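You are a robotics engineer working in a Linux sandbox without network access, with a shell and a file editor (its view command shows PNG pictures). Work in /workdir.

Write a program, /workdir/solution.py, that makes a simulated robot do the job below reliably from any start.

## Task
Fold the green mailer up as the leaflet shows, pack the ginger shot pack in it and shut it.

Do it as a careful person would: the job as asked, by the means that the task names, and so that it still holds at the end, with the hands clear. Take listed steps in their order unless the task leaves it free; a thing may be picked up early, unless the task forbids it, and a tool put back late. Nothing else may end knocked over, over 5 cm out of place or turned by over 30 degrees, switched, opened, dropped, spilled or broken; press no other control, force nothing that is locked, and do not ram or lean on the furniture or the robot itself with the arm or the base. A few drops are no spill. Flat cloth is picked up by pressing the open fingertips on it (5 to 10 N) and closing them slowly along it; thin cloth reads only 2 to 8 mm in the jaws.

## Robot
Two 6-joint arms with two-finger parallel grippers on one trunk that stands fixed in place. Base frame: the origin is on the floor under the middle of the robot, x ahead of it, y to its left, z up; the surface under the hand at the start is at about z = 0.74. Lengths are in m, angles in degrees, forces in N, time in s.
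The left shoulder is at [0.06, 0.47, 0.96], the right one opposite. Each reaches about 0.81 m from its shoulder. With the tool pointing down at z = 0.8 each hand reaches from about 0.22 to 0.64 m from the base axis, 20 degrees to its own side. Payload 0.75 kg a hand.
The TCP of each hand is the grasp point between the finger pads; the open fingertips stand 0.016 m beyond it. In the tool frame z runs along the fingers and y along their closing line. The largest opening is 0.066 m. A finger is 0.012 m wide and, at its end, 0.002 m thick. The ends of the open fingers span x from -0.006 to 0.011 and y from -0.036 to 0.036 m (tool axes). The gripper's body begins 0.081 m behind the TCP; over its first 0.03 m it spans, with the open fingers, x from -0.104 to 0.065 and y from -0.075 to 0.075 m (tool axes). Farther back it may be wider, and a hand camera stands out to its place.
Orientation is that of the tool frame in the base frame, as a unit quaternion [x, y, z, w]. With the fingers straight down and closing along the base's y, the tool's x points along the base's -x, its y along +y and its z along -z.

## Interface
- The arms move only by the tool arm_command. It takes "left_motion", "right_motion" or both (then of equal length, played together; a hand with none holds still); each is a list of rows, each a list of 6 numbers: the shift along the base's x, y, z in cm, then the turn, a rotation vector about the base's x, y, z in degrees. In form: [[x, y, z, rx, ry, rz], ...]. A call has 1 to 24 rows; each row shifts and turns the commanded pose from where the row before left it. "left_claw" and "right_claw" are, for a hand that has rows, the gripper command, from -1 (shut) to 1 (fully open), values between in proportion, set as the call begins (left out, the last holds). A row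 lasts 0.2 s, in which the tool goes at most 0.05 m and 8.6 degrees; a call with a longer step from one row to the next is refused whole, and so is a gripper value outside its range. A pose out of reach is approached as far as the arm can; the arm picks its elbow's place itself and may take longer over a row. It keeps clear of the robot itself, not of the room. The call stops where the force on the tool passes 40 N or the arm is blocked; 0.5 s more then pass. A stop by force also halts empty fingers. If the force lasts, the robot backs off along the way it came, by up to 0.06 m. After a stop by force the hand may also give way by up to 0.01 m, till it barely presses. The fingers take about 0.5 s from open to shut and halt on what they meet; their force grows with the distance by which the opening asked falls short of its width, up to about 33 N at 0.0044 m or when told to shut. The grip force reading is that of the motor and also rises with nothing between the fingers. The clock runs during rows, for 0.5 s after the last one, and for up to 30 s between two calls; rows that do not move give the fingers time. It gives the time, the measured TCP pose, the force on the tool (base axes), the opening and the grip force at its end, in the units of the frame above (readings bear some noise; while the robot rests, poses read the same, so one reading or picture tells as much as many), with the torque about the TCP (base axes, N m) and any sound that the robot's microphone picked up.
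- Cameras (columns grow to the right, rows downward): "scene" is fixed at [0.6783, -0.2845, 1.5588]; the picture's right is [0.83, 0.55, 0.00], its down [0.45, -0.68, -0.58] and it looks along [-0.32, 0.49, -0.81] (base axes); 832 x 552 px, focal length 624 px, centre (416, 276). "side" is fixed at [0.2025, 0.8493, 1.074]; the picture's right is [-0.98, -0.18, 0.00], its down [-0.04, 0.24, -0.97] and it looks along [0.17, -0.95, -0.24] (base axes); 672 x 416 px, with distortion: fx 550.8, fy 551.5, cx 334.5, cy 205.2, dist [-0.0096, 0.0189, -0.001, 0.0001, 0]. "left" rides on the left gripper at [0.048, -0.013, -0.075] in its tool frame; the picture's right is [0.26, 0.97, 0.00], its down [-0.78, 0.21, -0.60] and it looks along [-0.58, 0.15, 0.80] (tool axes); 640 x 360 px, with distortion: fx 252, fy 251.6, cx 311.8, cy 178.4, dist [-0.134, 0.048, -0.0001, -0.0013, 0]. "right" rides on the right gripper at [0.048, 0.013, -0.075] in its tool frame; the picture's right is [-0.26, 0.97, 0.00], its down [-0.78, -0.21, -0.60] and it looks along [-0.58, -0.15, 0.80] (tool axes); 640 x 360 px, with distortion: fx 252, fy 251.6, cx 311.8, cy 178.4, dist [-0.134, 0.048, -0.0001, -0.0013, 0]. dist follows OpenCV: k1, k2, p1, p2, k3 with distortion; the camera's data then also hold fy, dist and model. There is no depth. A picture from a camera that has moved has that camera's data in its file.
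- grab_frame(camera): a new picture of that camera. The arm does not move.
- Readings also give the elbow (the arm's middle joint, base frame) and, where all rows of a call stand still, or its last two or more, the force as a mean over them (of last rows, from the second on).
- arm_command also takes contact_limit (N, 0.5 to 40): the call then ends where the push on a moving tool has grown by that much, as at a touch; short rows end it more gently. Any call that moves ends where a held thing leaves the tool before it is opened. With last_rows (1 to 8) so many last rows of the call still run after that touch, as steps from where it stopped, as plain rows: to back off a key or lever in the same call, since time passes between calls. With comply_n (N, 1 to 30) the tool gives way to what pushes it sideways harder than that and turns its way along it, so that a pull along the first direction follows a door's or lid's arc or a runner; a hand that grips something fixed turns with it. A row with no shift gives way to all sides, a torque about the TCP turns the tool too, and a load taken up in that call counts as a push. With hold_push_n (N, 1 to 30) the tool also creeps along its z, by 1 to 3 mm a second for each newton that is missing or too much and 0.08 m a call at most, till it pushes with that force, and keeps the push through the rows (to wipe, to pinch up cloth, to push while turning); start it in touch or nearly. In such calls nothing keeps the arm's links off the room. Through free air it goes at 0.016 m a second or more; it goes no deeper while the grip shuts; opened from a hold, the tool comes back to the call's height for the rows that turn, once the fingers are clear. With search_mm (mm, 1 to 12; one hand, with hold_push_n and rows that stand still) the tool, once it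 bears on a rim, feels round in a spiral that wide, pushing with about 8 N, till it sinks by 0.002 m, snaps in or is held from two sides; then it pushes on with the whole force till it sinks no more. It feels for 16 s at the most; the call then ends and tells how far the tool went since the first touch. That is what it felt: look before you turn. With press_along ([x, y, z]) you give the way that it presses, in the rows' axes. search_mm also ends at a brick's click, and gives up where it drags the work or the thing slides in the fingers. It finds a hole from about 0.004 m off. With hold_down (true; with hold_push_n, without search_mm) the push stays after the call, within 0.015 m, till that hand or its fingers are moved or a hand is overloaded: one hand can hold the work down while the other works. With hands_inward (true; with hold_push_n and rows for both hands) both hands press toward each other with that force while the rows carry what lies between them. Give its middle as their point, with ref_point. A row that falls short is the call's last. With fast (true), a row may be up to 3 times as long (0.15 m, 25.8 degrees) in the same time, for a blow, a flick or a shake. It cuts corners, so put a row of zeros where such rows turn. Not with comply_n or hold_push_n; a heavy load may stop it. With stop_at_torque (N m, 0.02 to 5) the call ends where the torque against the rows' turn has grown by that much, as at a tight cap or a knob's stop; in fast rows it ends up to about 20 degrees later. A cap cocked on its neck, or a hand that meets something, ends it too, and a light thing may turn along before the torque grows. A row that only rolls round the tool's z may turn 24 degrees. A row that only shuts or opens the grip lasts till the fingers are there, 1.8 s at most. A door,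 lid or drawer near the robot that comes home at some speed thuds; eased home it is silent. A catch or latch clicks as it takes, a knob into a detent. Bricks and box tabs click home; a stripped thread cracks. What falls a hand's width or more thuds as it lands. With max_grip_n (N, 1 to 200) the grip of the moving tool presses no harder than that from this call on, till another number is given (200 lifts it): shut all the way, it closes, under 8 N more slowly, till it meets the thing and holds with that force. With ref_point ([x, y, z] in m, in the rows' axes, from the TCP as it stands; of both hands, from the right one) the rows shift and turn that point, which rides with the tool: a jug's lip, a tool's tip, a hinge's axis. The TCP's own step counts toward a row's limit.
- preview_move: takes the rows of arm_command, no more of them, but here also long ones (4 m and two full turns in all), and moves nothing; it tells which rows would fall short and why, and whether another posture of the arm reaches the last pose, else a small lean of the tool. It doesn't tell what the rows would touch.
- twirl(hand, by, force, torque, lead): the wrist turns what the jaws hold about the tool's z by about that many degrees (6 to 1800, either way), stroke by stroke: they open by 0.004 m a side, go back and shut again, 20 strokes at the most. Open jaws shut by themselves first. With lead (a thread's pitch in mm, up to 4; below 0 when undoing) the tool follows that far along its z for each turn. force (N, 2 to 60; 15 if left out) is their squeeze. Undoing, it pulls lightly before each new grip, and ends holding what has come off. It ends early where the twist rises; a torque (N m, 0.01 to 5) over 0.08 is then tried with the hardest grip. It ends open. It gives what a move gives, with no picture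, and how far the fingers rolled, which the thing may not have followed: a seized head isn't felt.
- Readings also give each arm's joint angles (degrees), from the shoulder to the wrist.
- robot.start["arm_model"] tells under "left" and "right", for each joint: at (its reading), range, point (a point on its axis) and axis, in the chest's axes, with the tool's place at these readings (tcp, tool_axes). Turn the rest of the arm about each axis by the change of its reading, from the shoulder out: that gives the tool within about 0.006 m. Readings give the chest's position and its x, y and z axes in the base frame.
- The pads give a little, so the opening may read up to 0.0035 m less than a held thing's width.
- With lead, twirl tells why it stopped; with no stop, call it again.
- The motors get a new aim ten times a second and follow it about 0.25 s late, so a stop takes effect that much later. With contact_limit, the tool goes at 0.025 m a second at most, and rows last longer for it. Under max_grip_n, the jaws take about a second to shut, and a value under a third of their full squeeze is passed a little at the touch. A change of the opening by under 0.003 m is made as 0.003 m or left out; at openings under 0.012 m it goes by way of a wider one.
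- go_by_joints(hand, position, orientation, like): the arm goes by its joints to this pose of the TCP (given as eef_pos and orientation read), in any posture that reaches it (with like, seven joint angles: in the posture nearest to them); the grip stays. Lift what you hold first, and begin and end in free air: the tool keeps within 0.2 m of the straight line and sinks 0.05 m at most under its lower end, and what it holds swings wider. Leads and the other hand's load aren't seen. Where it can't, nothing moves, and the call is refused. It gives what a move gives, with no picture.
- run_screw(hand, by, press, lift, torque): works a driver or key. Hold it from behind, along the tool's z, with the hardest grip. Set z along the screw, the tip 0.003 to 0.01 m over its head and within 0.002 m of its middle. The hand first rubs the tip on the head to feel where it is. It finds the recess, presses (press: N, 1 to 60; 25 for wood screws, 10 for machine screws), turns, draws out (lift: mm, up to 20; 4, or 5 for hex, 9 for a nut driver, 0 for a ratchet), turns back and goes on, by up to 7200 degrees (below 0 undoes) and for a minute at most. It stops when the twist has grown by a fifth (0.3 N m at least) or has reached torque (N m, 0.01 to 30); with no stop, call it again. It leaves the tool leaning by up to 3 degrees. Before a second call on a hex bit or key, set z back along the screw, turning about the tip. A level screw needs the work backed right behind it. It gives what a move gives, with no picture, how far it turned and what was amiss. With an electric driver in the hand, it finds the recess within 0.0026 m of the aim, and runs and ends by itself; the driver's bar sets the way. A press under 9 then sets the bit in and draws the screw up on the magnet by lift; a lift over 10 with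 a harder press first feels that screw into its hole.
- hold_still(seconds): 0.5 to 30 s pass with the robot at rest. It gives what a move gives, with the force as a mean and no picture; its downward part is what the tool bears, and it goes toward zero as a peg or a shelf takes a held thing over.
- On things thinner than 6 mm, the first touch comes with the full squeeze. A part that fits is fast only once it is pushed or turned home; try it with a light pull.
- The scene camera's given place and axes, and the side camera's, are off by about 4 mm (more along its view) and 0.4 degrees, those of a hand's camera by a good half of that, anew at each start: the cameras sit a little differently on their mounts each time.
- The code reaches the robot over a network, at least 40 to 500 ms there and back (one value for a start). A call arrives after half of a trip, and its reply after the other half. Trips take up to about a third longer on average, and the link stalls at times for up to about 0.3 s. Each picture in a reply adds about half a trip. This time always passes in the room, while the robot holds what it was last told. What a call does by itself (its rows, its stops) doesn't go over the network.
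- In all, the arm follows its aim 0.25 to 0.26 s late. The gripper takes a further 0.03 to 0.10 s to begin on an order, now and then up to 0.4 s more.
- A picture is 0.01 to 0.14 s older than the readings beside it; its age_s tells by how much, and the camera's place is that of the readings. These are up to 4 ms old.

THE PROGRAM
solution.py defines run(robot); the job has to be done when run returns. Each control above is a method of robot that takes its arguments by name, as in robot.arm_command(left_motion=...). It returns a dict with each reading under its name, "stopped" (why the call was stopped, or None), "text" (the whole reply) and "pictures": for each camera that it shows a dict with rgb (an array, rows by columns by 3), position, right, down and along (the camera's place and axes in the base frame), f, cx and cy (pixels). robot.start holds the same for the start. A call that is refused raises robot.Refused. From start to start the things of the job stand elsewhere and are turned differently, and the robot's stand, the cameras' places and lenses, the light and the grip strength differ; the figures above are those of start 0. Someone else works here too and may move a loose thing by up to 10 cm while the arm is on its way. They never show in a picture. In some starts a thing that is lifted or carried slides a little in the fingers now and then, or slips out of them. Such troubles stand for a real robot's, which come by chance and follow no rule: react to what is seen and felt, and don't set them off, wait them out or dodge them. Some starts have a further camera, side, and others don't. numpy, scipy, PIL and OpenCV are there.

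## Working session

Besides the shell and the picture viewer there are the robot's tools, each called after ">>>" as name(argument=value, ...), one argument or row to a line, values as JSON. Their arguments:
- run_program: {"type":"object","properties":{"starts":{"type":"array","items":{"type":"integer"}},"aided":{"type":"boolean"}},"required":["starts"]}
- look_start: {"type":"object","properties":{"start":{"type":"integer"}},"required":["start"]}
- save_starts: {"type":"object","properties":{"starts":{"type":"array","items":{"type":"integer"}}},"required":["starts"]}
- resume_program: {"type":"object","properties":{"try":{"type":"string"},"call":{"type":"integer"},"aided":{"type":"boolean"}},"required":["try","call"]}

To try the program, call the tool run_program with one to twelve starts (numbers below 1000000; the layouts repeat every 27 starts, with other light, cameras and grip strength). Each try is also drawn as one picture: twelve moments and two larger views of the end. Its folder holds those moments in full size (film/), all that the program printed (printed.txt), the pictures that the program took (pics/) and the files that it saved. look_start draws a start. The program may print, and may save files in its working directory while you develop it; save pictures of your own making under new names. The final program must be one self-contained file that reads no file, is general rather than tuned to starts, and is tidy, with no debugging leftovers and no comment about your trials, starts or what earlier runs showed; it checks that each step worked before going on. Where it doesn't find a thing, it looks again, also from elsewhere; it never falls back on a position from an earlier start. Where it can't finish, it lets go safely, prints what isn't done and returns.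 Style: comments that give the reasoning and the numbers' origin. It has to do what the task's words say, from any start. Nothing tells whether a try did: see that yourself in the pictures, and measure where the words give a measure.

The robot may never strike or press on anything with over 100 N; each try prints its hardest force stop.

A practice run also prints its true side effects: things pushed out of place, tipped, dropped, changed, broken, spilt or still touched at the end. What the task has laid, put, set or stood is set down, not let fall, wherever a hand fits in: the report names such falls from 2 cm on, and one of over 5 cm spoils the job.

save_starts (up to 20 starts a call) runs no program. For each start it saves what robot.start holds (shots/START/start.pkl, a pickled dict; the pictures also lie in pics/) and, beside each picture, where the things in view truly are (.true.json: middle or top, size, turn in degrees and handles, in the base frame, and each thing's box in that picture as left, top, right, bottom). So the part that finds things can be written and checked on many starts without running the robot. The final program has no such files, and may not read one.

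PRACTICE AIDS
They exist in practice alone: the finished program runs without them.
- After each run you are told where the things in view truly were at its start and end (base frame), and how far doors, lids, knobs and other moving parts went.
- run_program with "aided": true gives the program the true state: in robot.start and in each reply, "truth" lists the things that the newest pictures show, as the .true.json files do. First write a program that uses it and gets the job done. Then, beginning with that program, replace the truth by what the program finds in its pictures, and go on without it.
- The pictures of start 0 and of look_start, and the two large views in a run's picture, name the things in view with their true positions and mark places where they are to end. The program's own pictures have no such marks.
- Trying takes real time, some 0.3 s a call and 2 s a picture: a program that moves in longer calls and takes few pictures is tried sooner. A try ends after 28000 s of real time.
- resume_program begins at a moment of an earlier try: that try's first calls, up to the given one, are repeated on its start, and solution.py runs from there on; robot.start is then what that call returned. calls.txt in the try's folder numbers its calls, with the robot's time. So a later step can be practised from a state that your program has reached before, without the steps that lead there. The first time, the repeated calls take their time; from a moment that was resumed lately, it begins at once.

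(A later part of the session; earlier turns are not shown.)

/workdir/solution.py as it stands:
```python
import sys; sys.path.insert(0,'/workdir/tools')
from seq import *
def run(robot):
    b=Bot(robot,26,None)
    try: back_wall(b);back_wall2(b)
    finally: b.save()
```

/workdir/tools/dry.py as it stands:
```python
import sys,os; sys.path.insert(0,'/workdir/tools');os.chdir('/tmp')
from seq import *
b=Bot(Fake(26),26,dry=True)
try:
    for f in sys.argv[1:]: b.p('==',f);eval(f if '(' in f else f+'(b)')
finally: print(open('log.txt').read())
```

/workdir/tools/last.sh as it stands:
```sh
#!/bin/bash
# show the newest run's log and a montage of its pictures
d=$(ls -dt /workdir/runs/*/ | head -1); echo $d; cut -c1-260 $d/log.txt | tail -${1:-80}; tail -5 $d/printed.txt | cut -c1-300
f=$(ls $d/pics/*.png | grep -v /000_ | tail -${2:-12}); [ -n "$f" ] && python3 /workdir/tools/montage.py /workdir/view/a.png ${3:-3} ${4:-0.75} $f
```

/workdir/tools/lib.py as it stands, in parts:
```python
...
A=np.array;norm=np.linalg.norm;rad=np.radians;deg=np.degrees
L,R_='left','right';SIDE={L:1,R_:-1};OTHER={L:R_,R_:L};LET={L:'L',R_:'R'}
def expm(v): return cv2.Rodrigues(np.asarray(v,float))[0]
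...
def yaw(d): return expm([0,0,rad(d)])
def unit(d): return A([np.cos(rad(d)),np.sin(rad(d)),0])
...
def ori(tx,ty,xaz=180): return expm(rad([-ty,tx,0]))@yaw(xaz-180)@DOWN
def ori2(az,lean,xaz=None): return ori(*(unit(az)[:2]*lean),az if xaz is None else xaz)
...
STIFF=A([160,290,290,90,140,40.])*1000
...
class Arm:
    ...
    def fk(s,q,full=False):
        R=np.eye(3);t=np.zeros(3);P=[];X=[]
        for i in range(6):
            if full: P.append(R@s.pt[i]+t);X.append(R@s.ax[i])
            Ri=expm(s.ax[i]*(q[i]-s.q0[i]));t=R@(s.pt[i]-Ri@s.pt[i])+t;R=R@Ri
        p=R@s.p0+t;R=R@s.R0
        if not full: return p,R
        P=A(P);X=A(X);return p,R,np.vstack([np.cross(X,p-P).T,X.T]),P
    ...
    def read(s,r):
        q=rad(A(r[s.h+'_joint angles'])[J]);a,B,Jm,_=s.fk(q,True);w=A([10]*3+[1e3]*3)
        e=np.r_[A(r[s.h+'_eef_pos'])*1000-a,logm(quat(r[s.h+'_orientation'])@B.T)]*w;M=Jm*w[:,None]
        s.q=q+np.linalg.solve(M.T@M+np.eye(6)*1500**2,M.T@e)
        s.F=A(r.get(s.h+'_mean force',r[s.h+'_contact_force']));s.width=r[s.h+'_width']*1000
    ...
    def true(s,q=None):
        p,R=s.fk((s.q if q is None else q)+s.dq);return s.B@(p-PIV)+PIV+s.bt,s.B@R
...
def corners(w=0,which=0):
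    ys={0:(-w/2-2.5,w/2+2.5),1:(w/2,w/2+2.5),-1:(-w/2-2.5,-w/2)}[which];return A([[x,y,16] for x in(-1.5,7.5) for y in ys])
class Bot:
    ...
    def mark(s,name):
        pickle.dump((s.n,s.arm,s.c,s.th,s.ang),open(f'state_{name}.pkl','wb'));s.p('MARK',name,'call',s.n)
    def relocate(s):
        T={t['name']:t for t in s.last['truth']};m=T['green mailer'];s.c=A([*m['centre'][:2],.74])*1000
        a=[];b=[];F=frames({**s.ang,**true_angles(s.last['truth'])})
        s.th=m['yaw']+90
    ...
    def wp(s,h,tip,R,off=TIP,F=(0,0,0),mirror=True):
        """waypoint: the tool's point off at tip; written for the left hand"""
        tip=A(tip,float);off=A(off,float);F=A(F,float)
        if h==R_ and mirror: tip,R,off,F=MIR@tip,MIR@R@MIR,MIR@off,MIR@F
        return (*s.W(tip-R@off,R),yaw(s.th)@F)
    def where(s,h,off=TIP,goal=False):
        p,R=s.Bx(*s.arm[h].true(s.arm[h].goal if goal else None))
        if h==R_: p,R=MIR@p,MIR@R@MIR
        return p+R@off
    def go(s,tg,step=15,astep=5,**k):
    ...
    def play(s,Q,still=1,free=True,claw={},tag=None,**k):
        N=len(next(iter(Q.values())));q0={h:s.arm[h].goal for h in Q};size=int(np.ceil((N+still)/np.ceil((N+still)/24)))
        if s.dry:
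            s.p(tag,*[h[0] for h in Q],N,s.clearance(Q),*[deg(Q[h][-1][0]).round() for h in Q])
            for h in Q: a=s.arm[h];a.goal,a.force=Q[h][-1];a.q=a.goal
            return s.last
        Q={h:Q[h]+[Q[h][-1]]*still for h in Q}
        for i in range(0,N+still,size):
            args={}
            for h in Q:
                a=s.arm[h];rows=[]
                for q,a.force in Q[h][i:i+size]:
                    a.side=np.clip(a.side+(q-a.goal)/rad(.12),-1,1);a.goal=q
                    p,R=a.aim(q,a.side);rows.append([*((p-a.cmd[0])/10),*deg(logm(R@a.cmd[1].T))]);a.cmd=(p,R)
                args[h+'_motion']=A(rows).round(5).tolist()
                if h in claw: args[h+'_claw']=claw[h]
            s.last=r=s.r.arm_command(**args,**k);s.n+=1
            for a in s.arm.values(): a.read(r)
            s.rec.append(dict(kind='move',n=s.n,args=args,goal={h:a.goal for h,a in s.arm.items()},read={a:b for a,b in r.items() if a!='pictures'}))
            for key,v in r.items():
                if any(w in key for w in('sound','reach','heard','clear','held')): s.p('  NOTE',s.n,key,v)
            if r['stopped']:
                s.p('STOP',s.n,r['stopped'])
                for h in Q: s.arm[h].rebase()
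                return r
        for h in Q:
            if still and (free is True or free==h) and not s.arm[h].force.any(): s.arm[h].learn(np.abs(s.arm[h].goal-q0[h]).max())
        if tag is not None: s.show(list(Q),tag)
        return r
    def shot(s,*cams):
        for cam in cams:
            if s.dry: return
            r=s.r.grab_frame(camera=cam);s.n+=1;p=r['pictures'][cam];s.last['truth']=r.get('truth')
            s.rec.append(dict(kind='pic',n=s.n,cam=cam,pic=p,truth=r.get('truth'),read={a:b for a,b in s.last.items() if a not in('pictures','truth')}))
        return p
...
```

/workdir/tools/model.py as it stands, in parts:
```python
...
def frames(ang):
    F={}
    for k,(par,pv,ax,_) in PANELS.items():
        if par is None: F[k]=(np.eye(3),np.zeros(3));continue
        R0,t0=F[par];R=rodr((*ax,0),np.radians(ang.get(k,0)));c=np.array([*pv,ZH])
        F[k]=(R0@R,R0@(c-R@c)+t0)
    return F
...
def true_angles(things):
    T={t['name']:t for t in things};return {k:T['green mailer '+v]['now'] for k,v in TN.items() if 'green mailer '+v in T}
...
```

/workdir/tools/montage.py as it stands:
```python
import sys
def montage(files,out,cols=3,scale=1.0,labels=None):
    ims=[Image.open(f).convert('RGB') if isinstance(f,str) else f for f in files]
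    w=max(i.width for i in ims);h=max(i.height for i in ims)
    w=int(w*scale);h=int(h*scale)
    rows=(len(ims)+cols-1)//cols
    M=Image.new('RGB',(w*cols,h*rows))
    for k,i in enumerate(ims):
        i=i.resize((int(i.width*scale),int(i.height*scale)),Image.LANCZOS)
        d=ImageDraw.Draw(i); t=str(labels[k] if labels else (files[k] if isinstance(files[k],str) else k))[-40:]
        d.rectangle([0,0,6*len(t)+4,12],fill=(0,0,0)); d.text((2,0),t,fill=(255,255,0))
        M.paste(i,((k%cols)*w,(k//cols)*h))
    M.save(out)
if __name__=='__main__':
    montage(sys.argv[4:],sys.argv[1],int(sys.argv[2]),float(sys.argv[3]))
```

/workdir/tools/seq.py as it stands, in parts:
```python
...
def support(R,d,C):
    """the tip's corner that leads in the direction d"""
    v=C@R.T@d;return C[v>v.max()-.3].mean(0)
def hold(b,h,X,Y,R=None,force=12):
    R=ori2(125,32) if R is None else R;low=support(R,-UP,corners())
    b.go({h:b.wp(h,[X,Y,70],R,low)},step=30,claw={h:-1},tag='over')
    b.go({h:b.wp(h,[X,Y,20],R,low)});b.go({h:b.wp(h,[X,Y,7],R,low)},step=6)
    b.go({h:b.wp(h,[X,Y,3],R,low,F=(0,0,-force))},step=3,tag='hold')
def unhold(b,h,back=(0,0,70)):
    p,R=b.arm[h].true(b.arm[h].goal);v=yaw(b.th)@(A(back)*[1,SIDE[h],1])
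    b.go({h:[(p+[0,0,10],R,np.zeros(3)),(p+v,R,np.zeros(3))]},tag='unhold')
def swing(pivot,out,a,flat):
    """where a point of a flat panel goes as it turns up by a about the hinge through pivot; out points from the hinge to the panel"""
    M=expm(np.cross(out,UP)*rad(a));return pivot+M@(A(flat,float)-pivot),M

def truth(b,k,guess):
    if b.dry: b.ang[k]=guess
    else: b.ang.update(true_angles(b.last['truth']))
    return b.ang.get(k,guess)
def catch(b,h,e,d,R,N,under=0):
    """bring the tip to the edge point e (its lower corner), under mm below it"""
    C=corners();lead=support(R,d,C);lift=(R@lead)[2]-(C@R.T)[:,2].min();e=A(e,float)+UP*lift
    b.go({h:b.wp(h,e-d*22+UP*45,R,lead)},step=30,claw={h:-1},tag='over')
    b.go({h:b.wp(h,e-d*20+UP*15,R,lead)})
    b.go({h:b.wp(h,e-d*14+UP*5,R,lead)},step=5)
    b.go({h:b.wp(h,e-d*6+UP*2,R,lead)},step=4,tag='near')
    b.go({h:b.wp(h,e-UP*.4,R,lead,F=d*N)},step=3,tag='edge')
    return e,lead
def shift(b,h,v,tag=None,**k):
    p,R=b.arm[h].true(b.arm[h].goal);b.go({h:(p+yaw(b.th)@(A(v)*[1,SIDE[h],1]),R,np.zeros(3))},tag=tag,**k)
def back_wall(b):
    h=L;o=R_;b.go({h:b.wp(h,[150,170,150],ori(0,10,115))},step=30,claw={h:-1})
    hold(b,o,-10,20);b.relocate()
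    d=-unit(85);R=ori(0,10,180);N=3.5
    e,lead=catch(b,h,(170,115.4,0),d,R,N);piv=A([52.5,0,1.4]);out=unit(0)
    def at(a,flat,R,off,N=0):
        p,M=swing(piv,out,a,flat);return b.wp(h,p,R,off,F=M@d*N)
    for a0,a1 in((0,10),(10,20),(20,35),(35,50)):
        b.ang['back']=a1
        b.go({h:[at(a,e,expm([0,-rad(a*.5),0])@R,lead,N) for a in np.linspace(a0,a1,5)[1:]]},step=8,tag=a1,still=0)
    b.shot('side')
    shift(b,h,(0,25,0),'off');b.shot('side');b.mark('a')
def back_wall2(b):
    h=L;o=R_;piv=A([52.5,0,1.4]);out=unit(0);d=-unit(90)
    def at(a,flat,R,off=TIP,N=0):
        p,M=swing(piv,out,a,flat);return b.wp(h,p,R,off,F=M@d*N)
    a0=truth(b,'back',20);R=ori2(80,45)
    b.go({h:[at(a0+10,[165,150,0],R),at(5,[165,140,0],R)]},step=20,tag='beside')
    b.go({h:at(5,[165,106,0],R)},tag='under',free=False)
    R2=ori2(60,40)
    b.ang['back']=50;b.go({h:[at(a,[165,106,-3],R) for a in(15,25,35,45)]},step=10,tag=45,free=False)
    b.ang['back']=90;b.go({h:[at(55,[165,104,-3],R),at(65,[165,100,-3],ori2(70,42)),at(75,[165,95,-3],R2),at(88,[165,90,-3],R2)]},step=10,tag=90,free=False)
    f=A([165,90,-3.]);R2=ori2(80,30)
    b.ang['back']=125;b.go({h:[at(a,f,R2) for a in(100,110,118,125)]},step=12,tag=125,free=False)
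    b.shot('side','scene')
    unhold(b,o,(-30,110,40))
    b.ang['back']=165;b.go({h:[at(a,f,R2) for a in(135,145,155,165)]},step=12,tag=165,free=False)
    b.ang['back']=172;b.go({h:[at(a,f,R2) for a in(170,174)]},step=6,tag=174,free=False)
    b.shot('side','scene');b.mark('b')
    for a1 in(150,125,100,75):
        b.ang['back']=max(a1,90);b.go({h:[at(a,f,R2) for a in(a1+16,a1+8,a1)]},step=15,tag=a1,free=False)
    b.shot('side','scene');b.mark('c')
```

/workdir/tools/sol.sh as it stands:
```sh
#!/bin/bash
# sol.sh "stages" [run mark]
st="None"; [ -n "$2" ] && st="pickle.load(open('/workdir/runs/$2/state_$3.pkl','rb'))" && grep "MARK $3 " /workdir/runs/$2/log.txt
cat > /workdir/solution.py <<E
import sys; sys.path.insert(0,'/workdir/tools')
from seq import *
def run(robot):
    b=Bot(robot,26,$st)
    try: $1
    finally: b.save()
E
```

View /workdir/view/a.png

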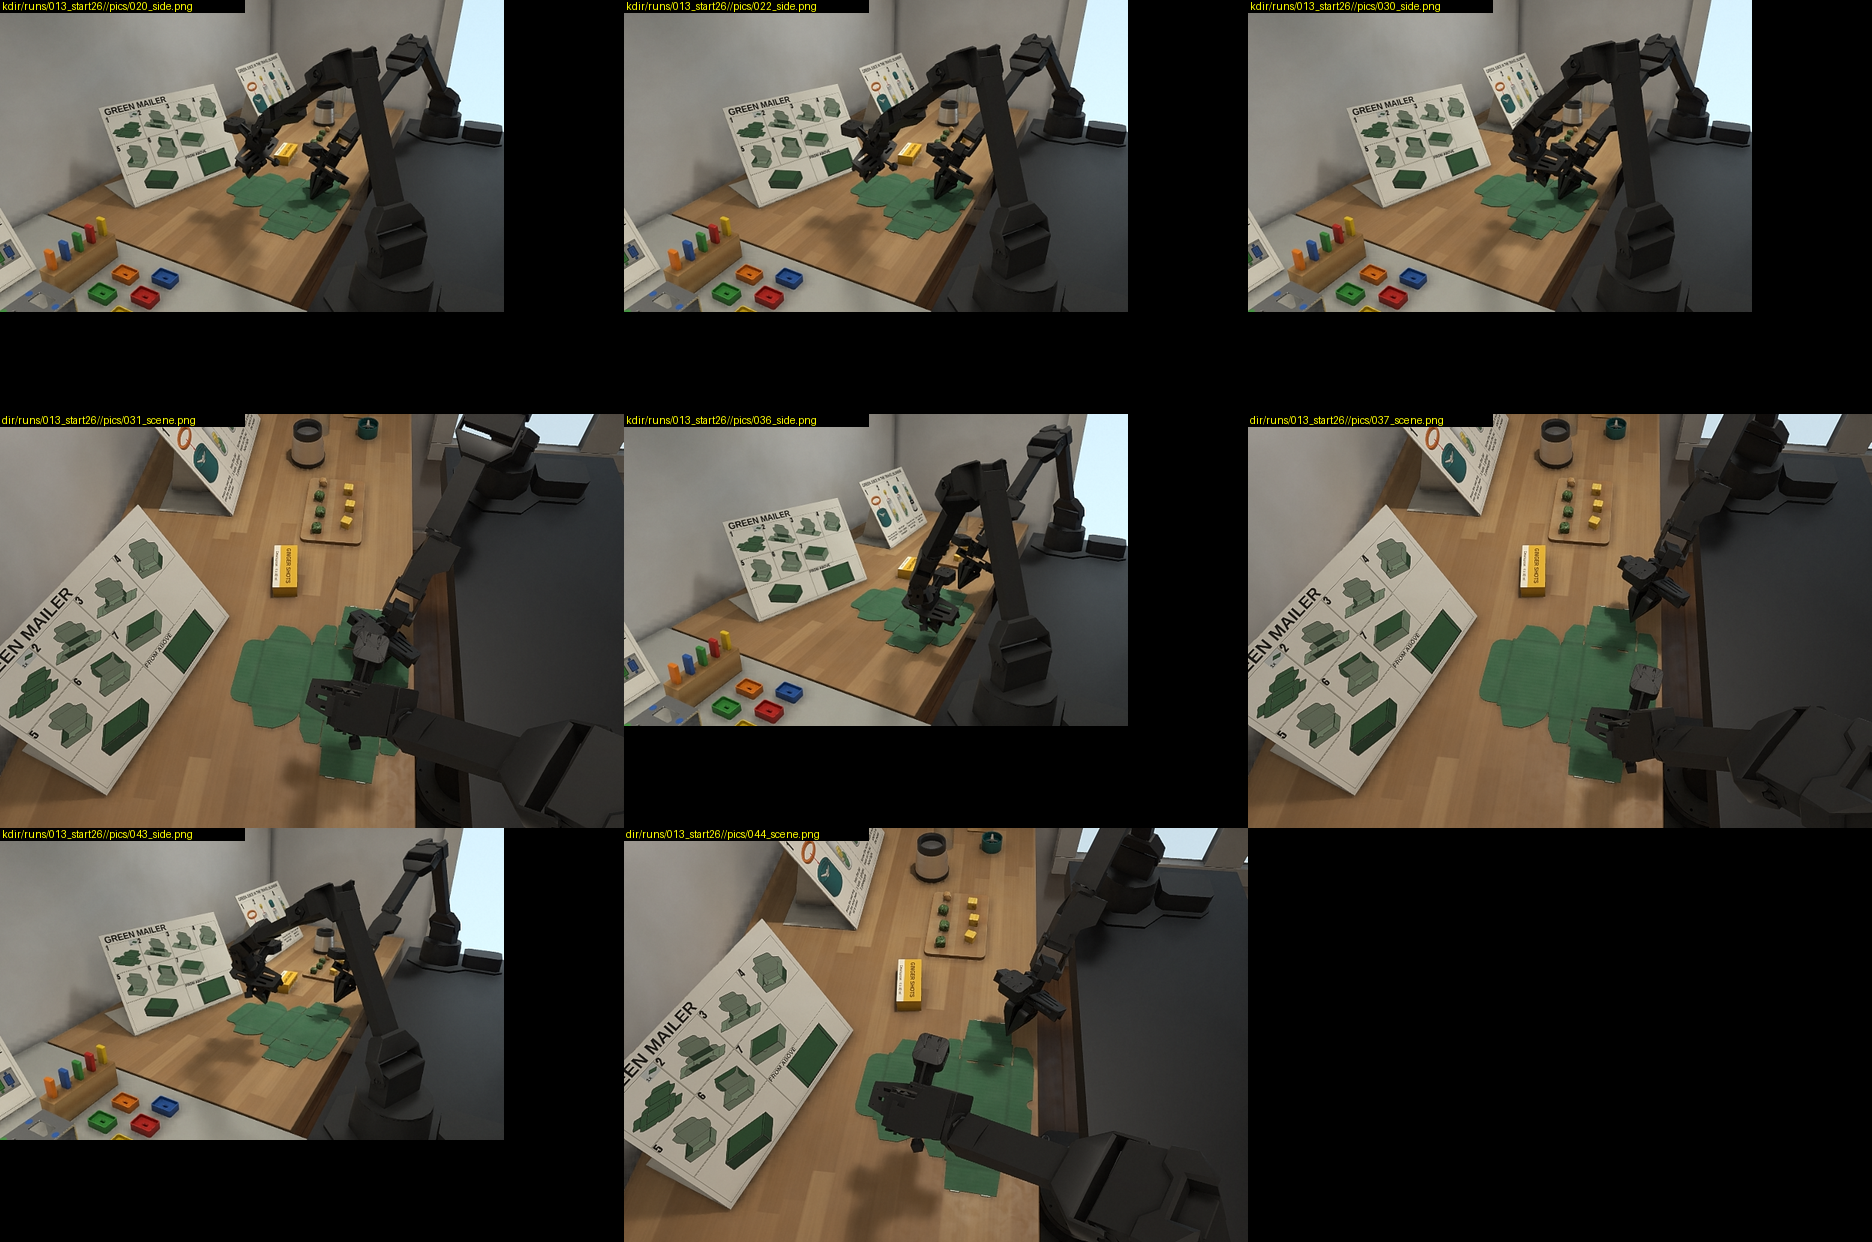

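```bash
cd /workdir; python3 - <<'EOF'
s=open('tools/seq.py').read()
a=s.index('def catch');z=s.index('def back_wall2')
s=s[:a]+'''def shift(b,h,v,tag=None,**k):
    p,R=b.arm[h].true(b.arm[h].goal);b.go({h:(p+yaw(b.th)@(A(v)*[1,SIDE[h],1]),R,np.zeros(3))},tag=tag,**k)
def give(b,h,F):
    """how far the free tip would move under the push F"""
    a=b.arm[h];Jm=a.fk(a.goal,True)[2][:3];M=yaw(b.th)@np.diag([1,SIDE[h],1]);return M.T@Jm@(Jm.T@M@F/STIFF)
def catch(b,h,e,d,R,N):
    """set the pad of the open finger against the edge point e, down on the table"""
    C=corners(66,1 if R[:,1]@d<0 else -1);lead=support(R,d,C);lift=(R@lead)[2]-(C@R.T)[:,2].min();e=A(e,float)+UP*lift
    b.go({h:b.wp(h,e-d*22+UP*45,R,lead)},step=30,claw={h:1})
    b.go({h:b.wp(h,e-d*20+UP*15,R,lead)})
    b.go({h:b.wp(h,e-d*14+UP*5,R,lead)},step=5)
    b.go({h:b.wp(h,e-d*6+UP*2,R,lead)},step=4,tag='near')
    b.go({h:[b.wp(h,e+UP*.3,R,lead),b.wp(h,e+UP*.3,R,lead,F=d*N)]},step=3,tag='edge')
    b.go({h:b.wp(h,e,R,lead,F=d*N-UP*5)},step=3,tag='seat')
    b.p('  stall',(b.where(h,lead)-e)@d,(b.where(h,lead)-e)[2],'free',give(b,h,d*N)@d)
    if not b.dry: e=e+d*np.clip((b.where(h,lead)-e)@d,-3,1)
    return e,lead
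def back_wall(b):
    h=L;o=R_;b.go({h:b.wp(h,[150,170,150],ori(0,10,180))},step=30,claw={h:1})
    hold(b,o,0,10,force=15);b.relocate()
    d=-unit(85);R=ori(0,15,180);N=4
    e,lead=catch(b,h,(170,115.4,0),d,R,N);piv=A([52.5,0,1.4]);out=unit(0)
    def at(a,flat,R,off,N=0):
        p,M=swing(piv,out,a,flat);return b.wp(h,p,R,off,F=M@d*N)
    for a0,a1 in((0,4),(4,10),(10,20),(20,35),(35,50)):
        b.ang['back']=a1
        b.go({h:[at(a,e,expm([0,-rad(a*.5),0])@R,lead,N) for a in np.linspace(a0,a1,4)[1:]]},step=8,tag=a1,still=0)
    b.shot('side')
    shift(b,h,(0,12,0),'off');b.mark('a')
    shift(b,h,(0,15,40),'off',claw={h:-1});b.shot('side')
'''+s[z:]
s=s.replace("a0=truth(b,'back',20);R=ori2(80,45)","a0=truth(b,'back',20);R=ori2(80,45);assert a0>10")
open('tools/seq.py','w').write(s)
EOF
python3 tools/dry.py back_wall | tail -12
```

```text
edge l 4 table 65 hands 107 card 66 reach 570 wrist 65 [32. 60. 51. 10. 66. 23.]
seat l 2 table 65 hands 107 card 65 reach 570 wrist 65 [32. 60. 51. 10. 65. 23.]
  stall -1.1469299065034916e-05 8.512090516887838e-06 free 8.47952888526667
4 l 4 table 66 hands 101 card 65 reach 568 wrist 63 [32. 57. 55.  9. 63. 23.]
10 l 3 table 76 hands 91 card 64 reach 559 wrist 58 [33. 53. 60.  8. 58. 23.]
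20 l 3 table 89 hands 76 card 64 reach 545 wrist 51 [34. 47. 69.  6. 51. 24.]
35 l 6 table 104 hands 52 card 62 reach 526 wrist 41 [37. 38. 81.  1. 41. 27.]
50 l 6 table 126 hands 30 card 54 reach 492 wrist 31 [40. 30. 92. -8. 31. 36.]
off l 1 table 139 hands 39 card 57 reach 454 wrist 30 [38. 29. 94. -7. 30. 34.]
MARK a call 0
off l 3 table 153 hands 50 card 93 reach 454 wrist 32 [37. 24. 94. -5. 35. 31.]
```

>>> run_program(
  starts=[26],
  aided=true,
)

```text
start 26: the program crashed; ended at 36 s after 20 calls; force stops 0; side effects: gift is still touched; picture: runs/014_start26/film.png
truly, at the start (base frame, m): green mailer middle [0.358, 0.054, 0.741], turned -93.0 degrees; ginger shot pack middle [0.537, -0.212, 0.758], turned 97.0 degrees; green mailer inside top [0.362, 0.054, 0.743], turned -93.0 degrees; kale wad middle [0.481, -0.35, 0.764], turned -85.0 degrees; pineapple cube middle [0.41, -0.375, 0.764], turned -111.0 degrees; green mailer right inner wall middle [0.35, -0.112, 0.741], turned to 0.0 degrees (shut 90.0, open 0.0); green mailer right wall top middle [0.351, -0.085, 0.741], turned to 0.0 degrees (shut 90.0, open 0.0); kale wad middle [0.477, -0.407, 0.764], turned -98.0 degrees; pineapple cube middle [0.405, -0.435, 0.764], turned -97.0 degrees; green mailer right back ear middle [0.428, -0.057, 0.741], turned to 0.0 degrees (shut 90.0, open 0.0); green mailer right outer wall middle [0.353, -0.058, 0.741], turned to 0.0 degrees (shut 90.0, open 0.0); green mailer front wall middle [0.282, 0.058, 0.741], turned to 0.0 degrees (shut 90.0, open 0.0); small chopping board middle [0.445, -0.435, 0.746], turned -90.0 degrees; green mailer left front ear middle [0.288, 0.165, 0.741], turned to -0.0 degrees (shut 90.0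, open 0.0); green mailer right lid wing middle [0.506, -0.047, 0.741], turned to 0.0 degrees (shut 90.0, open 0.0); green mailer right front ear middle [0.278, -0.05, 0.741], turned to -0.0 degrees (shut 90.0, open 0.0)
truly, at the end (base frame, m): green mailer middle [0.358, 0.054, 0.741], turned -93.0 degrees; ginger shot pack middle [0.537, -0.212, 0.758], turned 97.0 degrees; green mailer inside top [0.362, 0.054, 0.743], turned -93.0 degrees; green mailer front wall middle [0.282, 0.058, 0.742], turned to 0.0 degrees (shut 90.0, open 0.0); green mailer back wall middle [0.435, 0.05, 0.742], turned to 0.0 degrees (shut 90.0, open 0.0); green mailer right outer wall middle [0.352, -0.058, 0.742], turned to 0.0 degrees (shut 90.0, open 0.0); green mailer right front ear middle [0.278, -0.049, 0.742], turned to 0.0 degrees (shut 90.0, open 0.0); green mailer left outer wall middle [0.364, 0.167, 0.742], turned to 0.0 degrees (shut 90.0, open 0.0); green mailer right back ear middle [0.428, -0.057, 0.742], turned to 0.0 degrees (shut 90.0, open 0.0); green mailer right wall top middle [0.351, -0.085, 0.742], turned to -0.0 degrees (shut 90.0, open 0.0); green mailer left front ear middle [0.289, 0.166, 0.742], turned to 0.0 degrees (shut 90.0, open 0.0); green mailer left back ear middle [0.439, 0.158, 0.742], turned to 0.0 degrees (shut 90.0, open 0.0); green mailer left wall top middle [0.366, 0.194, 0.742], turned to -0.0 degrees (shut 90.0, open 0.0); green mailer lid middle [0.51, 0.046, 0.742], turned to -0.0 degrees (shut 90.0, open 0.0); green mailer right inner wall middle [0.35, -0.112, 0.742], turned to -0.0 degrees (shut 90.0, open 0.0); green mailer left lid wing middle [0.516, 0.14, 0.742], turned to 1.3 degrees (shut 90.0, open 0.0)
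truly, parts that move: green mailer right inner wall turns from 90 (shut) to 0 (open) degrees: 0 at the start, 0 to 0 on the way, -0 at the end; green mailer right wall top turns from 90 (shut) to 0 (open) degrees: 0 at the start, 0 to 0 on the way, -0 at the end; green mailer right back ear turns from 90 (shut) to 0 (open) degrees: 0 at the start, 0 to 0 on the way, 0 at the end; green mailer right outer wall turns from 90 (shut) to 0 (open) degrees: 0 at the start, 0 to 0 on the way, 0 at the end; green mailer front wall turns from 90 (shut) to 0 (open) degrees: 0 at the start, 0 to 0 on the way, 0 at the end; green mailer left front ear turns from 90 (shut) to 0 (open) degrees: -0 at the start, -0 to -0 on the way, 0 at the end; green mailer right lid wing turns from 90 (shut) to 0 (open) degrees: 0 at the start, 0 to 0 on the way, 0 at the end; green mailer right front ear turns from 90 (shut) to 0 (open) degrees: -0 at the start, -0 to -0 on the way, 0 at the end
Traceback (most recent call last):
  File "solution.py", line 5, in run
    try: back_wall(b);back_wall2(b)
                      ~~~~~~~~~~^^^
  File "/workdir/tools/seq.py", line 55, in back_wall2
    a0=truth(b,'back',20);R=ori2(80,45);assert a0>10
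                                               ^^^^^
AssertionError
```

```bash
cd /workdir; tools/last.sh 60 8 4 0.6
```

```text
/workdir/runs/014_start26/
2 over r(2,6,70) e(0.3,-0.5,-2.8) F(-2,-3,2) | 0,0,1 0 0 
5 hold r(2,6,6) e(-0.1,-0.7,0.9) F(-1,-2,17) | 0,0,1 0 0 
9 near l(177,89,11) e(1.6,-0.1,-0.1) F(-6,3,0) | 0,0,1 0 0 
10 edge l(175,84,10) e(0.0,0.9,0.3) F(-4,7,2) | 0,0,1 0 0 
11 seat l(175,84,10) e(0.3,0.8,0.5) F(-2,6,9) | 0,0,1 0 0 
  stall -0.8972969058882518 0.7248791025401466 free 8.47952888526667
12 4 l(174,84,15) e(-0.0,-0.4,-2.5) F(7,-1,-2) | 0,0,1 0 0 wingL=3
13 10 l(172,84,28) e(0.3,-0.7,-2.3) F(7,-2,-3) | 0,0,1 0 0 back=5 lid=3 wingL=7
14 20 l(165,76,52) e(-1.6,-8.2,1.9) F(6,-4,-1) | 0,0,1 0 0 back=0 lid=-0 wingL=1
15 35 l(150,77,80) e(-1.1,-7.8,2.0) F(5,-3,-1) | 0,0,1 0 0 
16 50 l(129,77,103) e(-0.2,-7.0,2.8) F(4,-3,-1) | 0,0,1 0 0 
18 off l(131,95,103) e(1.6,-1.3,2.8) F(3,-4,-1) | 0,0,1 0 0 
MARK a call 18
19 off l(129,111,141) e(0.2,0.0,0.6) F(3,-2,-2) | 0,0,1 0 0 
                      ~~~~~~~~~~^^^
  File "/workdir/tools/seq.py", line 55, in back_wall2
    a0=truth(b,'back',20);R=ori2(80,45);assert a0>10
                                               ^^^^^
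AssertionError
```

```bash
cd /workdir; cat >> tools/seq.py <<'EOF'
def stats(b):
    rng=np.random.default_rng(1)
    for h in(L,R_):
        o=OTHER[h];b.go({h:b.wp(h,[0,210,120],ori(0,10,180)),o:b.wp(o,[0,150,120],ori(0,10,180))},step=30,claw={h:1})
        hold(b,o,0,20,force=15);b.quiet=True
        for lean in(5,12,25):
          for N in(3,7):
            for rows in(5,20):
                b.relocate();d=-unit(90);R=ori(0,lean,180);X=rng.uniform(-12,12)
                e,lead=catch(b,h,(X,187.7,0),d,R,N);piv=A([0,139.6,1.4]);out=unit(90)
                def at(a): p,M=swing(piv,out,a,e);return b.wp(h,p,R,lead,F=M@d*N)
                res=[]
                for a0,a1 in((0,14),(14,28)):
                    b.go({h:[at(a) for a in np.linspace(a0,a1,rows//2+1)[1:]]},still=0)
                    an=true_angles(b.last['truth']);P=frames(an)['inner'+LET[h]];E=MIR@(P[0]@[0,-187.7,1.4]+P[1]) if h==R_ else P[0]@[0,187.7,1.4]+P[1]
                    res.append(f"{sum(an.get(k+LET[h],99) for k in('outer','top','inner')):.0f} dz {(b.where(h,lead)-E)[2]:.1f} er {(b.where(h,lead)-b.where(h,lead,True))[1]:.1f}")
                b.p(h,lean,N,rows,*res,sep=' | ');shift(b,h,(0,12,0))
        b.quiet=False;unhold(b,o)
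EOF
sed -i "s/        if tag is not None: s.show(list(Q),tag)/        if tag is not None and not getattr(s,'quiet',0): s.show(list(Q),tag)/" tools/lib.py
sed -i "s/    b.p('  stall',(b.where(h,lead)-e)@d,(b.where(h,lead)-e)\[2\],'free',give(b,h,d\*N)@d)/    b.p(f'  stall {(b.where(h,lead)-e)@d:.1f} z {(b.where(h,lead)-e)[2]:.1f} free {give(b,h,d*N)@d:.1f}')/" tools/seq.py
tools/sol.sh "stats(b)"; python3 tools/dry.py stats | tail -3
```

```text
None l 3 table 69 hands 61 card 77 reach 403 wrist 41 [ 39.  30. 108.   2.  42.  32.]
None l 2 table 84 hands 54 card 88 reach 405 wrist 43 [ 40.  29. 107.   1.  44.  32.]
Traceback (most recent call last):
  File "/workdir/tools/dry.py", line 5, in <module>
    for f in sys.argv[1:]: b.p('==',f);eval(f if '(' in f else f+'(b)')
                                       ~~~~^^^^^^^^^^^^^^^^^^^^^^^^^^^^
  File "<string>", line 1, in <module>
  File "/workdir/tools/seq.py", line 87, in stats
    b.p(h,lean,N,rows,*res,sep=' | ');shift(b,h,(0,12,0))
    ~~~^^^^^^^^^^^^^^^^^^^^^^^^^^^^^^
TypeError: Bot.p() got an unexpected keyword argument 'sep'
```

>>> run_program(
  starts=[26],
  aided=true,
)

```text
start 26: the program crashed; ended at 25 s after 13 calls; force stops 0; side effects: gift is still touched; gift left inner is still touched; picture: runs/015_start26/film.png
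truly, at the start (base frame, m): green mailer middle [0.358, 0.054, 0.741], turned -93.0 degrees; ginger shot pack middle [0.537, -0.212, 0.758], turned 97.0 degrees; green mailer inside top [0.362, 0.054, 0.743], turned -93.0 degrees; kale wad middle [0.481, -0.35, 0.764], turned -85.0 degrees; pineapple cube middle [0.41, -0.375, 0.764], turned -111.0 degrees; green mailer right inner wall middle [0.35, -0.112, 0.741], turned to 0.0 degrees (shut 90.0, open 0.0); green mailer right wall top middle [0.351, -0.085, 0.741], turned to 0.0 degrees (shut 90.0, open 0.0); kale wad middle [0.477, -0.407, 0.764], turned -98.0 degrees; pineapple cube middle [0.405, -0.435, 0.764], turned -97.0 degrees; green mailer right back ear middle [0.428, -0.057, 0.741], turned to 0.0 degrees (shut 90.0, open 0.0); green mailer right outer wall middle [0.353, -0.058, 0.741], turned to 0.0 degrees (shut 90.0, open 0.0); green mailer front wall middle [0.282, 0.058, 0.741], turned to 0.0 degrees (shut 90.0, open 0.0); small chopping board middle [0.445, -0.435, 0.746], turned -90.0 degrees; green mailer left front ear middle [0.288, 0.165, 0.741], turned to -0.0 degrees (shut 90.0, open 0.0); green mailer right lid wing middle [0.506, -0.047, 0.741], turned to 0.0 degrees (shut 90.0, open 0.0); green mailer right front ear middle [0.278, -0.05, 0.741], turned to -0.0 degrees (shut 90.0, open 0.0)
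truly, at the end (base frame, m): green mailer middle [0.358, 0.054, 0.741], turned -93.0 degrees; ginger shot pack middle [0.537, -0.212, 0.758], turned 97.0 degrees; green mailer inside top [0.362, 0.054, 0.743], turned -93.0 degrees; green mailer left inner wall middle [0.366, 0.219, 0.758], turned to 6.1 degrees (shut 90.0, open 0.0); green mailer left wall top middle [0.365, 0.194, 0.749], turned to 6.8 degrees (shut 90.0, open 0.0); green mailer left outer wall middle [0.363, 0.167, 0.745], turned to 7.5 degrees (shut 90.0, open 0.0); green mailer front wall middle [0.282, 0.058, 0.741], turned to 0.0 degrees (shut 90.0, open 0.0); green mailer back wall middle [0.435, 0.051, 0.741], turned to 0.0 degrees (shut 90.0, open 0.0); green mailer right outer wall middle [0.353, -0.058, 0.741], turned to 0.0 degrees (shut 90.0, open 0.0); green mailer left back ear middle [0.438, 0.158, 0.741], turned to 0.0 degrees (shut 90.0, open 0.0); green mailer left front ear middle [0.288, 0.165, 0.742], turned to 0.0 degrees (shut 90.0, open 0.0); green mailer right front ear middle [0.278, -0.05, 0.741], turned to 0.0 degrees (shut 90.0, open 0.0); green mailer right back ear middle [0.428, -0.057, 0.741], turned to 0.0 degrees (shut 90.0, open 0.0); green mailer right wall top middle [0.351, -0.085, 0.741], turned to -0.0 degrees (shut 90.0, open 0.0); green mailer right inner wall middle [0.35, -0.112, 0.741], turned to -0.0 degrees (shut 90.0, open 0.0); green mailer lid middle [0.509, 0.047, 0.741], turned to -0.0 degrees (shut 90.0, open 0.0)
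truly, parts that move: green mailer right inner wall turns from 90 (shut) to 0 (open) degrees: 0 at the start, 0 to 0 on the way, -0 at the end; green mailer right wall top turns from 90 (shut) to 0 (open) degrees: 0 at the start, 0 to 0 on the way, -0 at the end; green mailer right back ear turns from 90 (shut) to 0 (open) degrees: 0 at the start, 0 to 0 on the way, 0 at the end; green mailer right outer wall turns from 90 (shut) to 0 (open) degrees: 0 at the start, 0 to 0 on the way, 0 at the end; green mailer front wall turns from 90 (shut) to 0 (open) degrees: 0 at the start, 0 to 0 on the way, 0 at the end; green mailer left front ear turns from 90 (shut) to 0 (open) degrees: -0 at the start, -0 to -0 on the way, 0 at the end; green mailer right lid wing turns from 90 (shut) to 0 (open) degrees: 0 at the start, 0 to 0 on the way, 0 at the end; green mailer right front ear turns from 90 (shut) to 0 (open) degrees: -0 at the start, -0 to -0 on the way, 0 at the end
Traceback (most recent call last):
  File "solution.py", line 5, in run
    try: stats(b)
         ~~~~~^^^
  File "/workdir/tools/seq.py", line 87, in stats
    b.p(h,lean,N,rows,*res,sep=' | ');shift(b,h,(0,12,0))
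    ~~~^^^^^^^^^^^^^^^^^^^^^^^^^^^^^^
TypeError: Bot.p() got an unexpected keyword argument 'sep'
```

```bash
cd /workdir; tools/last.sh 60 8 4 0.6 | tr '\n' '#' | sed 's/#left/ left/g; s/#right/ right/g' | tr '#' '\n'
```

```text
/workdir/runs/015_start26/
2 over r(2,17,74) e(0.0,0.0,1.6) F(-2,-4,1) | 0,0,1 0 0 
5 hold r(3,17,6) e(0.3,-0.2,0.9) F(-2,-3,18) | 0,0,1 0 0 
  stall -2.1 z -0.1 free 3.4
         ~~~~~^^^
  File "/workdir/tools/seq.py", line 87, in stats
    b.p(h,lean,N,rows,*res,sep=' | ');shift(b,h,(0,12,0))
    ~~~^^^^^^^^^^^^^^^^^^^^^^^^^^^^^^
TypeError: Bot.p() got an unexpected keyword argument 'sep'
```

```bash
cd /workdir; sed -i "s/b.p(h,lean,N,rows,\*res,sep=' | ')/b.p(h,lean,N,rows,' | '.join(res))/" tools/seq.py; python3 tools/dry.py stats | tail -2
```

```text
unhold l 8 table 49 hands 101 card 115 reach 398 wrist 8 [ 52.  25. 109.   9.  17. -18.]
```

>>> run_program(
  starts=[26],
  aided=true,
)

```text
start 26: the program ran to its end; ended at 406 s after 228 calls; force stops 0; side effects: none; picture: runs/016_start26/film.png
truly, at the start (base frame, m): green mailer middle [0.358, 0.054, 0.741], turned -93.0 degrees; ginger shot pack middle [0.537, -0.212, 0.758], turned 97.0 degrees; green mailer inside top [0.362, 0.054, 0.743], turned -93.0 degrees; kale wad middle [0.481, -0.35, 0.764], turned -85.0 degrees; pineapple cube middle [0.41, -0.375, 0.764], turned -111.0 degrees; green mailer right inner wall middle [0.35, -0.112, 0.741], turned to 0.0 degrees (shut 90.0, open 0.0); green mailer right wall top middle [0.351, -0.085, 0.741], turned to 0.0 degrees (shut 90.0, open 0.0); kale wad middle [0.477, -0.407, 0.764], turned -98.0 degrees; pineapple cube middle [0.405, -0.435, 0.764], turned -97.0 degrees; green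 mailer right back ear middle [0.428, -0.057, 0.741], turned to 0.0 degrees (shut 90.0, open 0.0); green mailer right outer wall middle [0.353, -0.058, 0.741], turned to 0.0 degrees (shut 90.0, open 0.0); green mailer front wall middle [0.282, 0.058, 0.741], turned to 0.0 degrees (shut 90.0, open 0.0); small chopping board middle [0.445, -0.435, 0.746], turned -90.0 degrees; green mailer left front ear middle [0.288, 0.165, 0.741], turned to -0.0 degrees (shut 90.0, open 0.0); green mailer right lid wing middle [0.506, -0.047, 0.741], turned to 0.0 degrees (shut 90.0, open 0.0); green mailer right front ear middle [0.278, -0.05, 0.741], turned to -0.0 degrees (shut 90.0, open 0.0)
truly, at the end (base frame, m): green mailer middle [0.359, 0.053, 0.742], turned -93.0 degrees; ginger shot pack middle [0.537, -0.212, 0.758], turned 97.0 degrees; green mailer inside top [0.363, 0.053, 0.743], turned -93.0 degrees; green mailer right inner wall middle [0.35, -0.114, 0.742], turned to 0.1 degrees (shut 90.0, open 0.0); green mailer right wall top middle [0.352, -0.087, 0.742], turned to -0.1 degrees (shut 90.0, open 0.0); green mailer right outer wall middle [0.353, -0.059, 0.742], turned to 0.0 degrees (shut 90.0, open 0.0); green mailer right back ear middle [0.428, -0.058, 0.742], turned to 0.0 degrees (shut 90.0, open 0.0); green mailer back wall middle [0.435, 0.049, 0.742], turned to -0.0 degrees (shut 90.0, open 0.0); green mailer front wall middle [0.283, 0.057, 0.742], turned to 0.0 degrees (shut 90.0, open 0.0); green mailer right front ear middle [0.278, -0.051, 0.742], turned to 0.0 degrees (shut 90.0, open 0.0); green mailer left outer wall middle [0.364, 0.165, 0.742], turned to 0.0 degrees (shut 90.0, open 0.0); green mailer left back ear middle [0.439, 0.156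, 0.742], turned to 0.0 degrees (shut 90.0, open 0.0); green mailer left front ear middle [0.289, 0.164, 0.742], turned to 0.0 degrees (shut 90.0, open 0.0); green mailer left wall top middle [0.366, 0.193, 0.742], turned to -0.0 degrees (shut 90.0, open 0.0); green mailer right lid wing middle [0.506, -0.049, 0.742], turned to 0.0 degrees (shut 90.0, open 0.0); green mailer left inner wall middle [0.367, 0.219, 0.742], turned to 0.2 degrees (shut 90.0, open 0.0)
truly, parts that move: green mailer right inner wall turns from 90 (shut) to 0 (open) degrees: 0 at the start, 0 to 9.1 on the way, 0.1 at the end; green mailer right wall top turns from 90 (shut) to 0 (open) degrees: 0 at the start, -0.1 to 9.6 on the way, -0.1 at the end; green mailer right back ear turns from 90 (shut) to 0 (open) degrees: 0 at the start, 0 to 0 on the way, 0 at the end; green mailer right outer wall turns from 90 (shut) to 0 (open) degrees: 0 at the start, 0 to 6.3 on the way, 0 at the end; green mailer front wall turns from 90 (shut) to 0 (open) degrees: 0 at the start, 0 to 0 on the way, 0 at the end; green mailer left front ear turns from 90 (shut) to 0 (open) degrees: -0 at the start, -0 to -0 on the way, 0 at the end; green mailer right lid wing turns from 90 (shut) to 0 (open) degrees: 0 at the start, 0 to 0 on the way, 0 at the end; green mailer right front ear turns from 90 (shut) to 0 (open) degrees: -0 at the start, -0 to -0 on the way, 0 at the end
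```

```bash
cd /workdir; tools/last.sh 60 8 4 0.6 | tr '\n' '#' | sed 's/#left/ left/g; s/#right/ right/g' | tr '#' '\n'
```

```text
/workdir/runs/016_start26/
2 over r(1,17,74) e(-0.8,-0.2,1.5) F(-2,-4,1) | 0,0,1 0 0 
5 hold r(4,17,6) e(1.5,-0.4,0.9) F(-2,-3,19) | -0,1,1 0 0 
  stall -1.8 z 0.1 free 3.4 left 5 3 5 10 dz -1.2 er -0.1 | 20 dz -1.1 er 1.7
  stall -1.7 z -0.6 free 3.5 left 5 3 20 9 dz -1.7 er 0.3 | 19 dz -1.0 er 2.1
  stall -1.1 z -0.4 free 7.8 left 5 7 5 11 dz -1.7 er 0.2 | 21 dz -1.1 er 1.7
  stall -0.9 z -0.5 free 8.2 left 5 7 20 8 dz -1.8 er 0.6 | 20 dz -1.4 er 2.3
  stall -1.0 z -0.3 free 3.1 left 12 3 5 9 dz -1.3 er 0.7 | 19 dz -1.1 er 2.3
  stall -0.9 z -0.6 free 3.1 left 12 3 20 10 dz -1.6 er 0.7 | 19 dz -1.4 er 2.3
  stall -0.7 z -0.2 free 7.5 left 12 7 5 11 dz -1.4 er 0.3 | 22 dz -1.0 er 1.9
  stall -0.9 z -0.3 free 7.2 left 12 7 20 10 dz -1.3 er 0.3 | 22 dz -1.2 er 1.5
  stall -1.9 z -0.6 free 2.7 left 25 3 5 11 dz -0.8 er 0.4 | 2 dz 21.4 er -1.5
  stall -1.9 z -0.7 free 2.6 left 25 3 20 10 dz -1.3 er 0.4 | 21 dz -1.0 er 2.4
  stall -1.5 z -0.3 free 6.4 left 25 7 5 11 dz -0.8 er 0.2 | 0 dz 21.8 er -4.8
  stall -1.3 z -0.7 free 6.3 left 25 7 20 11 dz -0.9 er 0.4 | 23 dz -0.5 er 1.8
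114 unhold r(1,16,77) e(0.1,-1.0,1.7) F(-0,1,-3) | -2,-2,2 0 0 
116 over l(2,18,73) e(-0.2,0.8,0.4) F(-2,2,2) | -2,-2,2 0 0 
119 hold l(1,16,6) e(-0.9,-0.4,0.3) F(-6,6,20) | -1,-3,1 0 0 
  stall -2.1 z 0.8 free 3.4 right 5 3 5 7 dz 0.0 er 0.6 | 17 dz 0.1 er 3.0
  stall -2.2 z 0.9 free 3.5 right 5 3 20 2 dz 9.7 er -2.5 | 2 dz 20.4 er -2.7
  stall -1.9 z 0.6 free 8.0 right 5 7 5 9 dz -1.5 er 0.9 | 20 dz -1.1 er 2.8
  stall -1.9 z 0.6 free 8.0 right 5 7 20 8 dz -0.6 er 1.0 | 17 dz -0.5 er 3.5
  stall -2.3 z 0.6 free 3.2 right 12 3 5 8 dz -0.2 er 0.8 | 18 dz -0.3 er 3.1
  stall -2.2 z 0.6 free 3.2 right 12 3 20 7 dz -0.5 er 1.3 | 17 dz -0.4 er 3.4
  stall -1.8 z 0.9 free 7.5 right 12 7 5 8 dz 0.1 er 1.2 | 18 dz 0.4 er 3.7
  stall -2.0 z 0.9 free 7.5 right 12 7 20 7 dz -0.1 er 1.1 | 19 dz 0.4 er 3.2
  stall -2.0 z 0.8 free 2.8 right 25 3 5 7 dz 0.6 er 1.1 | 16 dz 0.8 er 3.9
  stall -1.9 z 0.8 free 2.7 right 25 3 20 2 dz 11.4 er -2.7 | 2 dz 21.7 er -2.0
  stall -1.4 z 0.8 free 6.4 right 25 7 5 12 dz -1.0 er 0.6 | 22 dz -1.0 er 2.8
  stall -1.3 z 0.8 free 6.7 right 25 7 20 9 dz 0.3 er 0.9 | 20 dz 0.5 er 2.9
228 unhold l(1,18,74) e(0.1,-1.4,-1.4) F(-0,-0,-3) | -1,2,2 0 0 
```

```bash
cd /workdir; python3 - <<'EOF'
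s=open('tools/seq.py').read()
s=s[:s.index('def stats')]
s=s.replace("d=-unit(85);R=ori(0,15,180);N=4","d=-unit(80);R=ori(-15,12,180);N=3").replace("(170,115.4,0)","(215,72.4,0)")
s=s.replace("expm([0,-rad(a*.5),0])@R","expm([0,-rad(a*.3),0])@R").replace("(20,35),(35,50))","(20,30),(30,45))")
s=s.replace("shift(b,h,(0,12,0),'off');b.mark('a')\n    shift(b,h,(0,15,40),'off',claw={h:-1})","shift(b,h,(0,12,0),'off');b.mark('a')\n    shift(b,h,(0,60,30),'off')")
s=s.replace("step=20,tag='beside')","step=20,tag='beside',claw={h:-1})").replace(";assert a0>10","\n    if a0<10: return")
open('tools/seq.py','w').write(s)
EOF
tools/sol.sh "back_wall(b);back_wall2(b)"; python3 tools/dry.py back_wall back_wall2| head -24|tail -19
```

```text
hold r 4 table 47 hands 147 card 45 reach 488 wrist 19 [ 61.  46.  84. -12.  19.  23.]
None l 6 table 102 hands 102 card 101 reach 581 wrist 60 [35. 59. 44. -2. 60. 31.]
None l 3 table 72 hands 104 card 71 reach 580 wrist 57 [35. 62. 45. -2. 57. 31.]
None l 3 table 62 hands 108 card 61 reach 582 wrist 57 [36. 63. 43. -2. 57. 32.]
near l 3 table 59 hands 103 card 58 reach 585 wrist 57 [37. 65. 41. -2. 57. 32.]
edge l 4 table 58 hands 100 card 56 reach 587 wrist 58 [37. 66. 40. -2. 58. 33.]
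seat l 2 table 57 hands 100 card 56 reach 587 wrist 58 [37. 66. 40. -2. 58. 33.]
  stall -0.0 z 0.0 free 7.7
4 l 4 table 59 hands 98 card 58 reach 587 wrist 57 [37. 63. 43. -3. 57. 34.]
10 l 3 table 73 hands 90 card 60 reach 581 wrist 54 [38. 60. 47. -4. 54. 34.]
20 l 6 table 88 hands 72 card 64 reach 574 wrist 50 [39. 53. 55. -7. 50. 36.]
30 l 6 table 113 hands 55 card 64 reach 560 wrist 47 [ 40.  47.  62. -10.  47.  39.]
45 l 6 table 137 hands 36 card 60 reach 542 wrist 41 [ 43.  38.  74. -17.  41.  46.]
off l 1 table 162 hands 44 card 63 reach 511 wrist 40 [ 42.  37.  76. -16.  40.  45.]
MARK a call 0
off l 5 table 168 hands 55 card 101 reach 505 wrist 39 [ 36.  28.  85. -12.  39.  36.]
== back_wall2
beside l 23 table 30 hands 89 card 58 reach 533 wrist 29 [  17.   57.   68.   46.   66. -113.]
under l 3 table 30 hands 132 card 34 reach 541 wrist 65 [  20.   58.   65.   47.   65. -109.]
```

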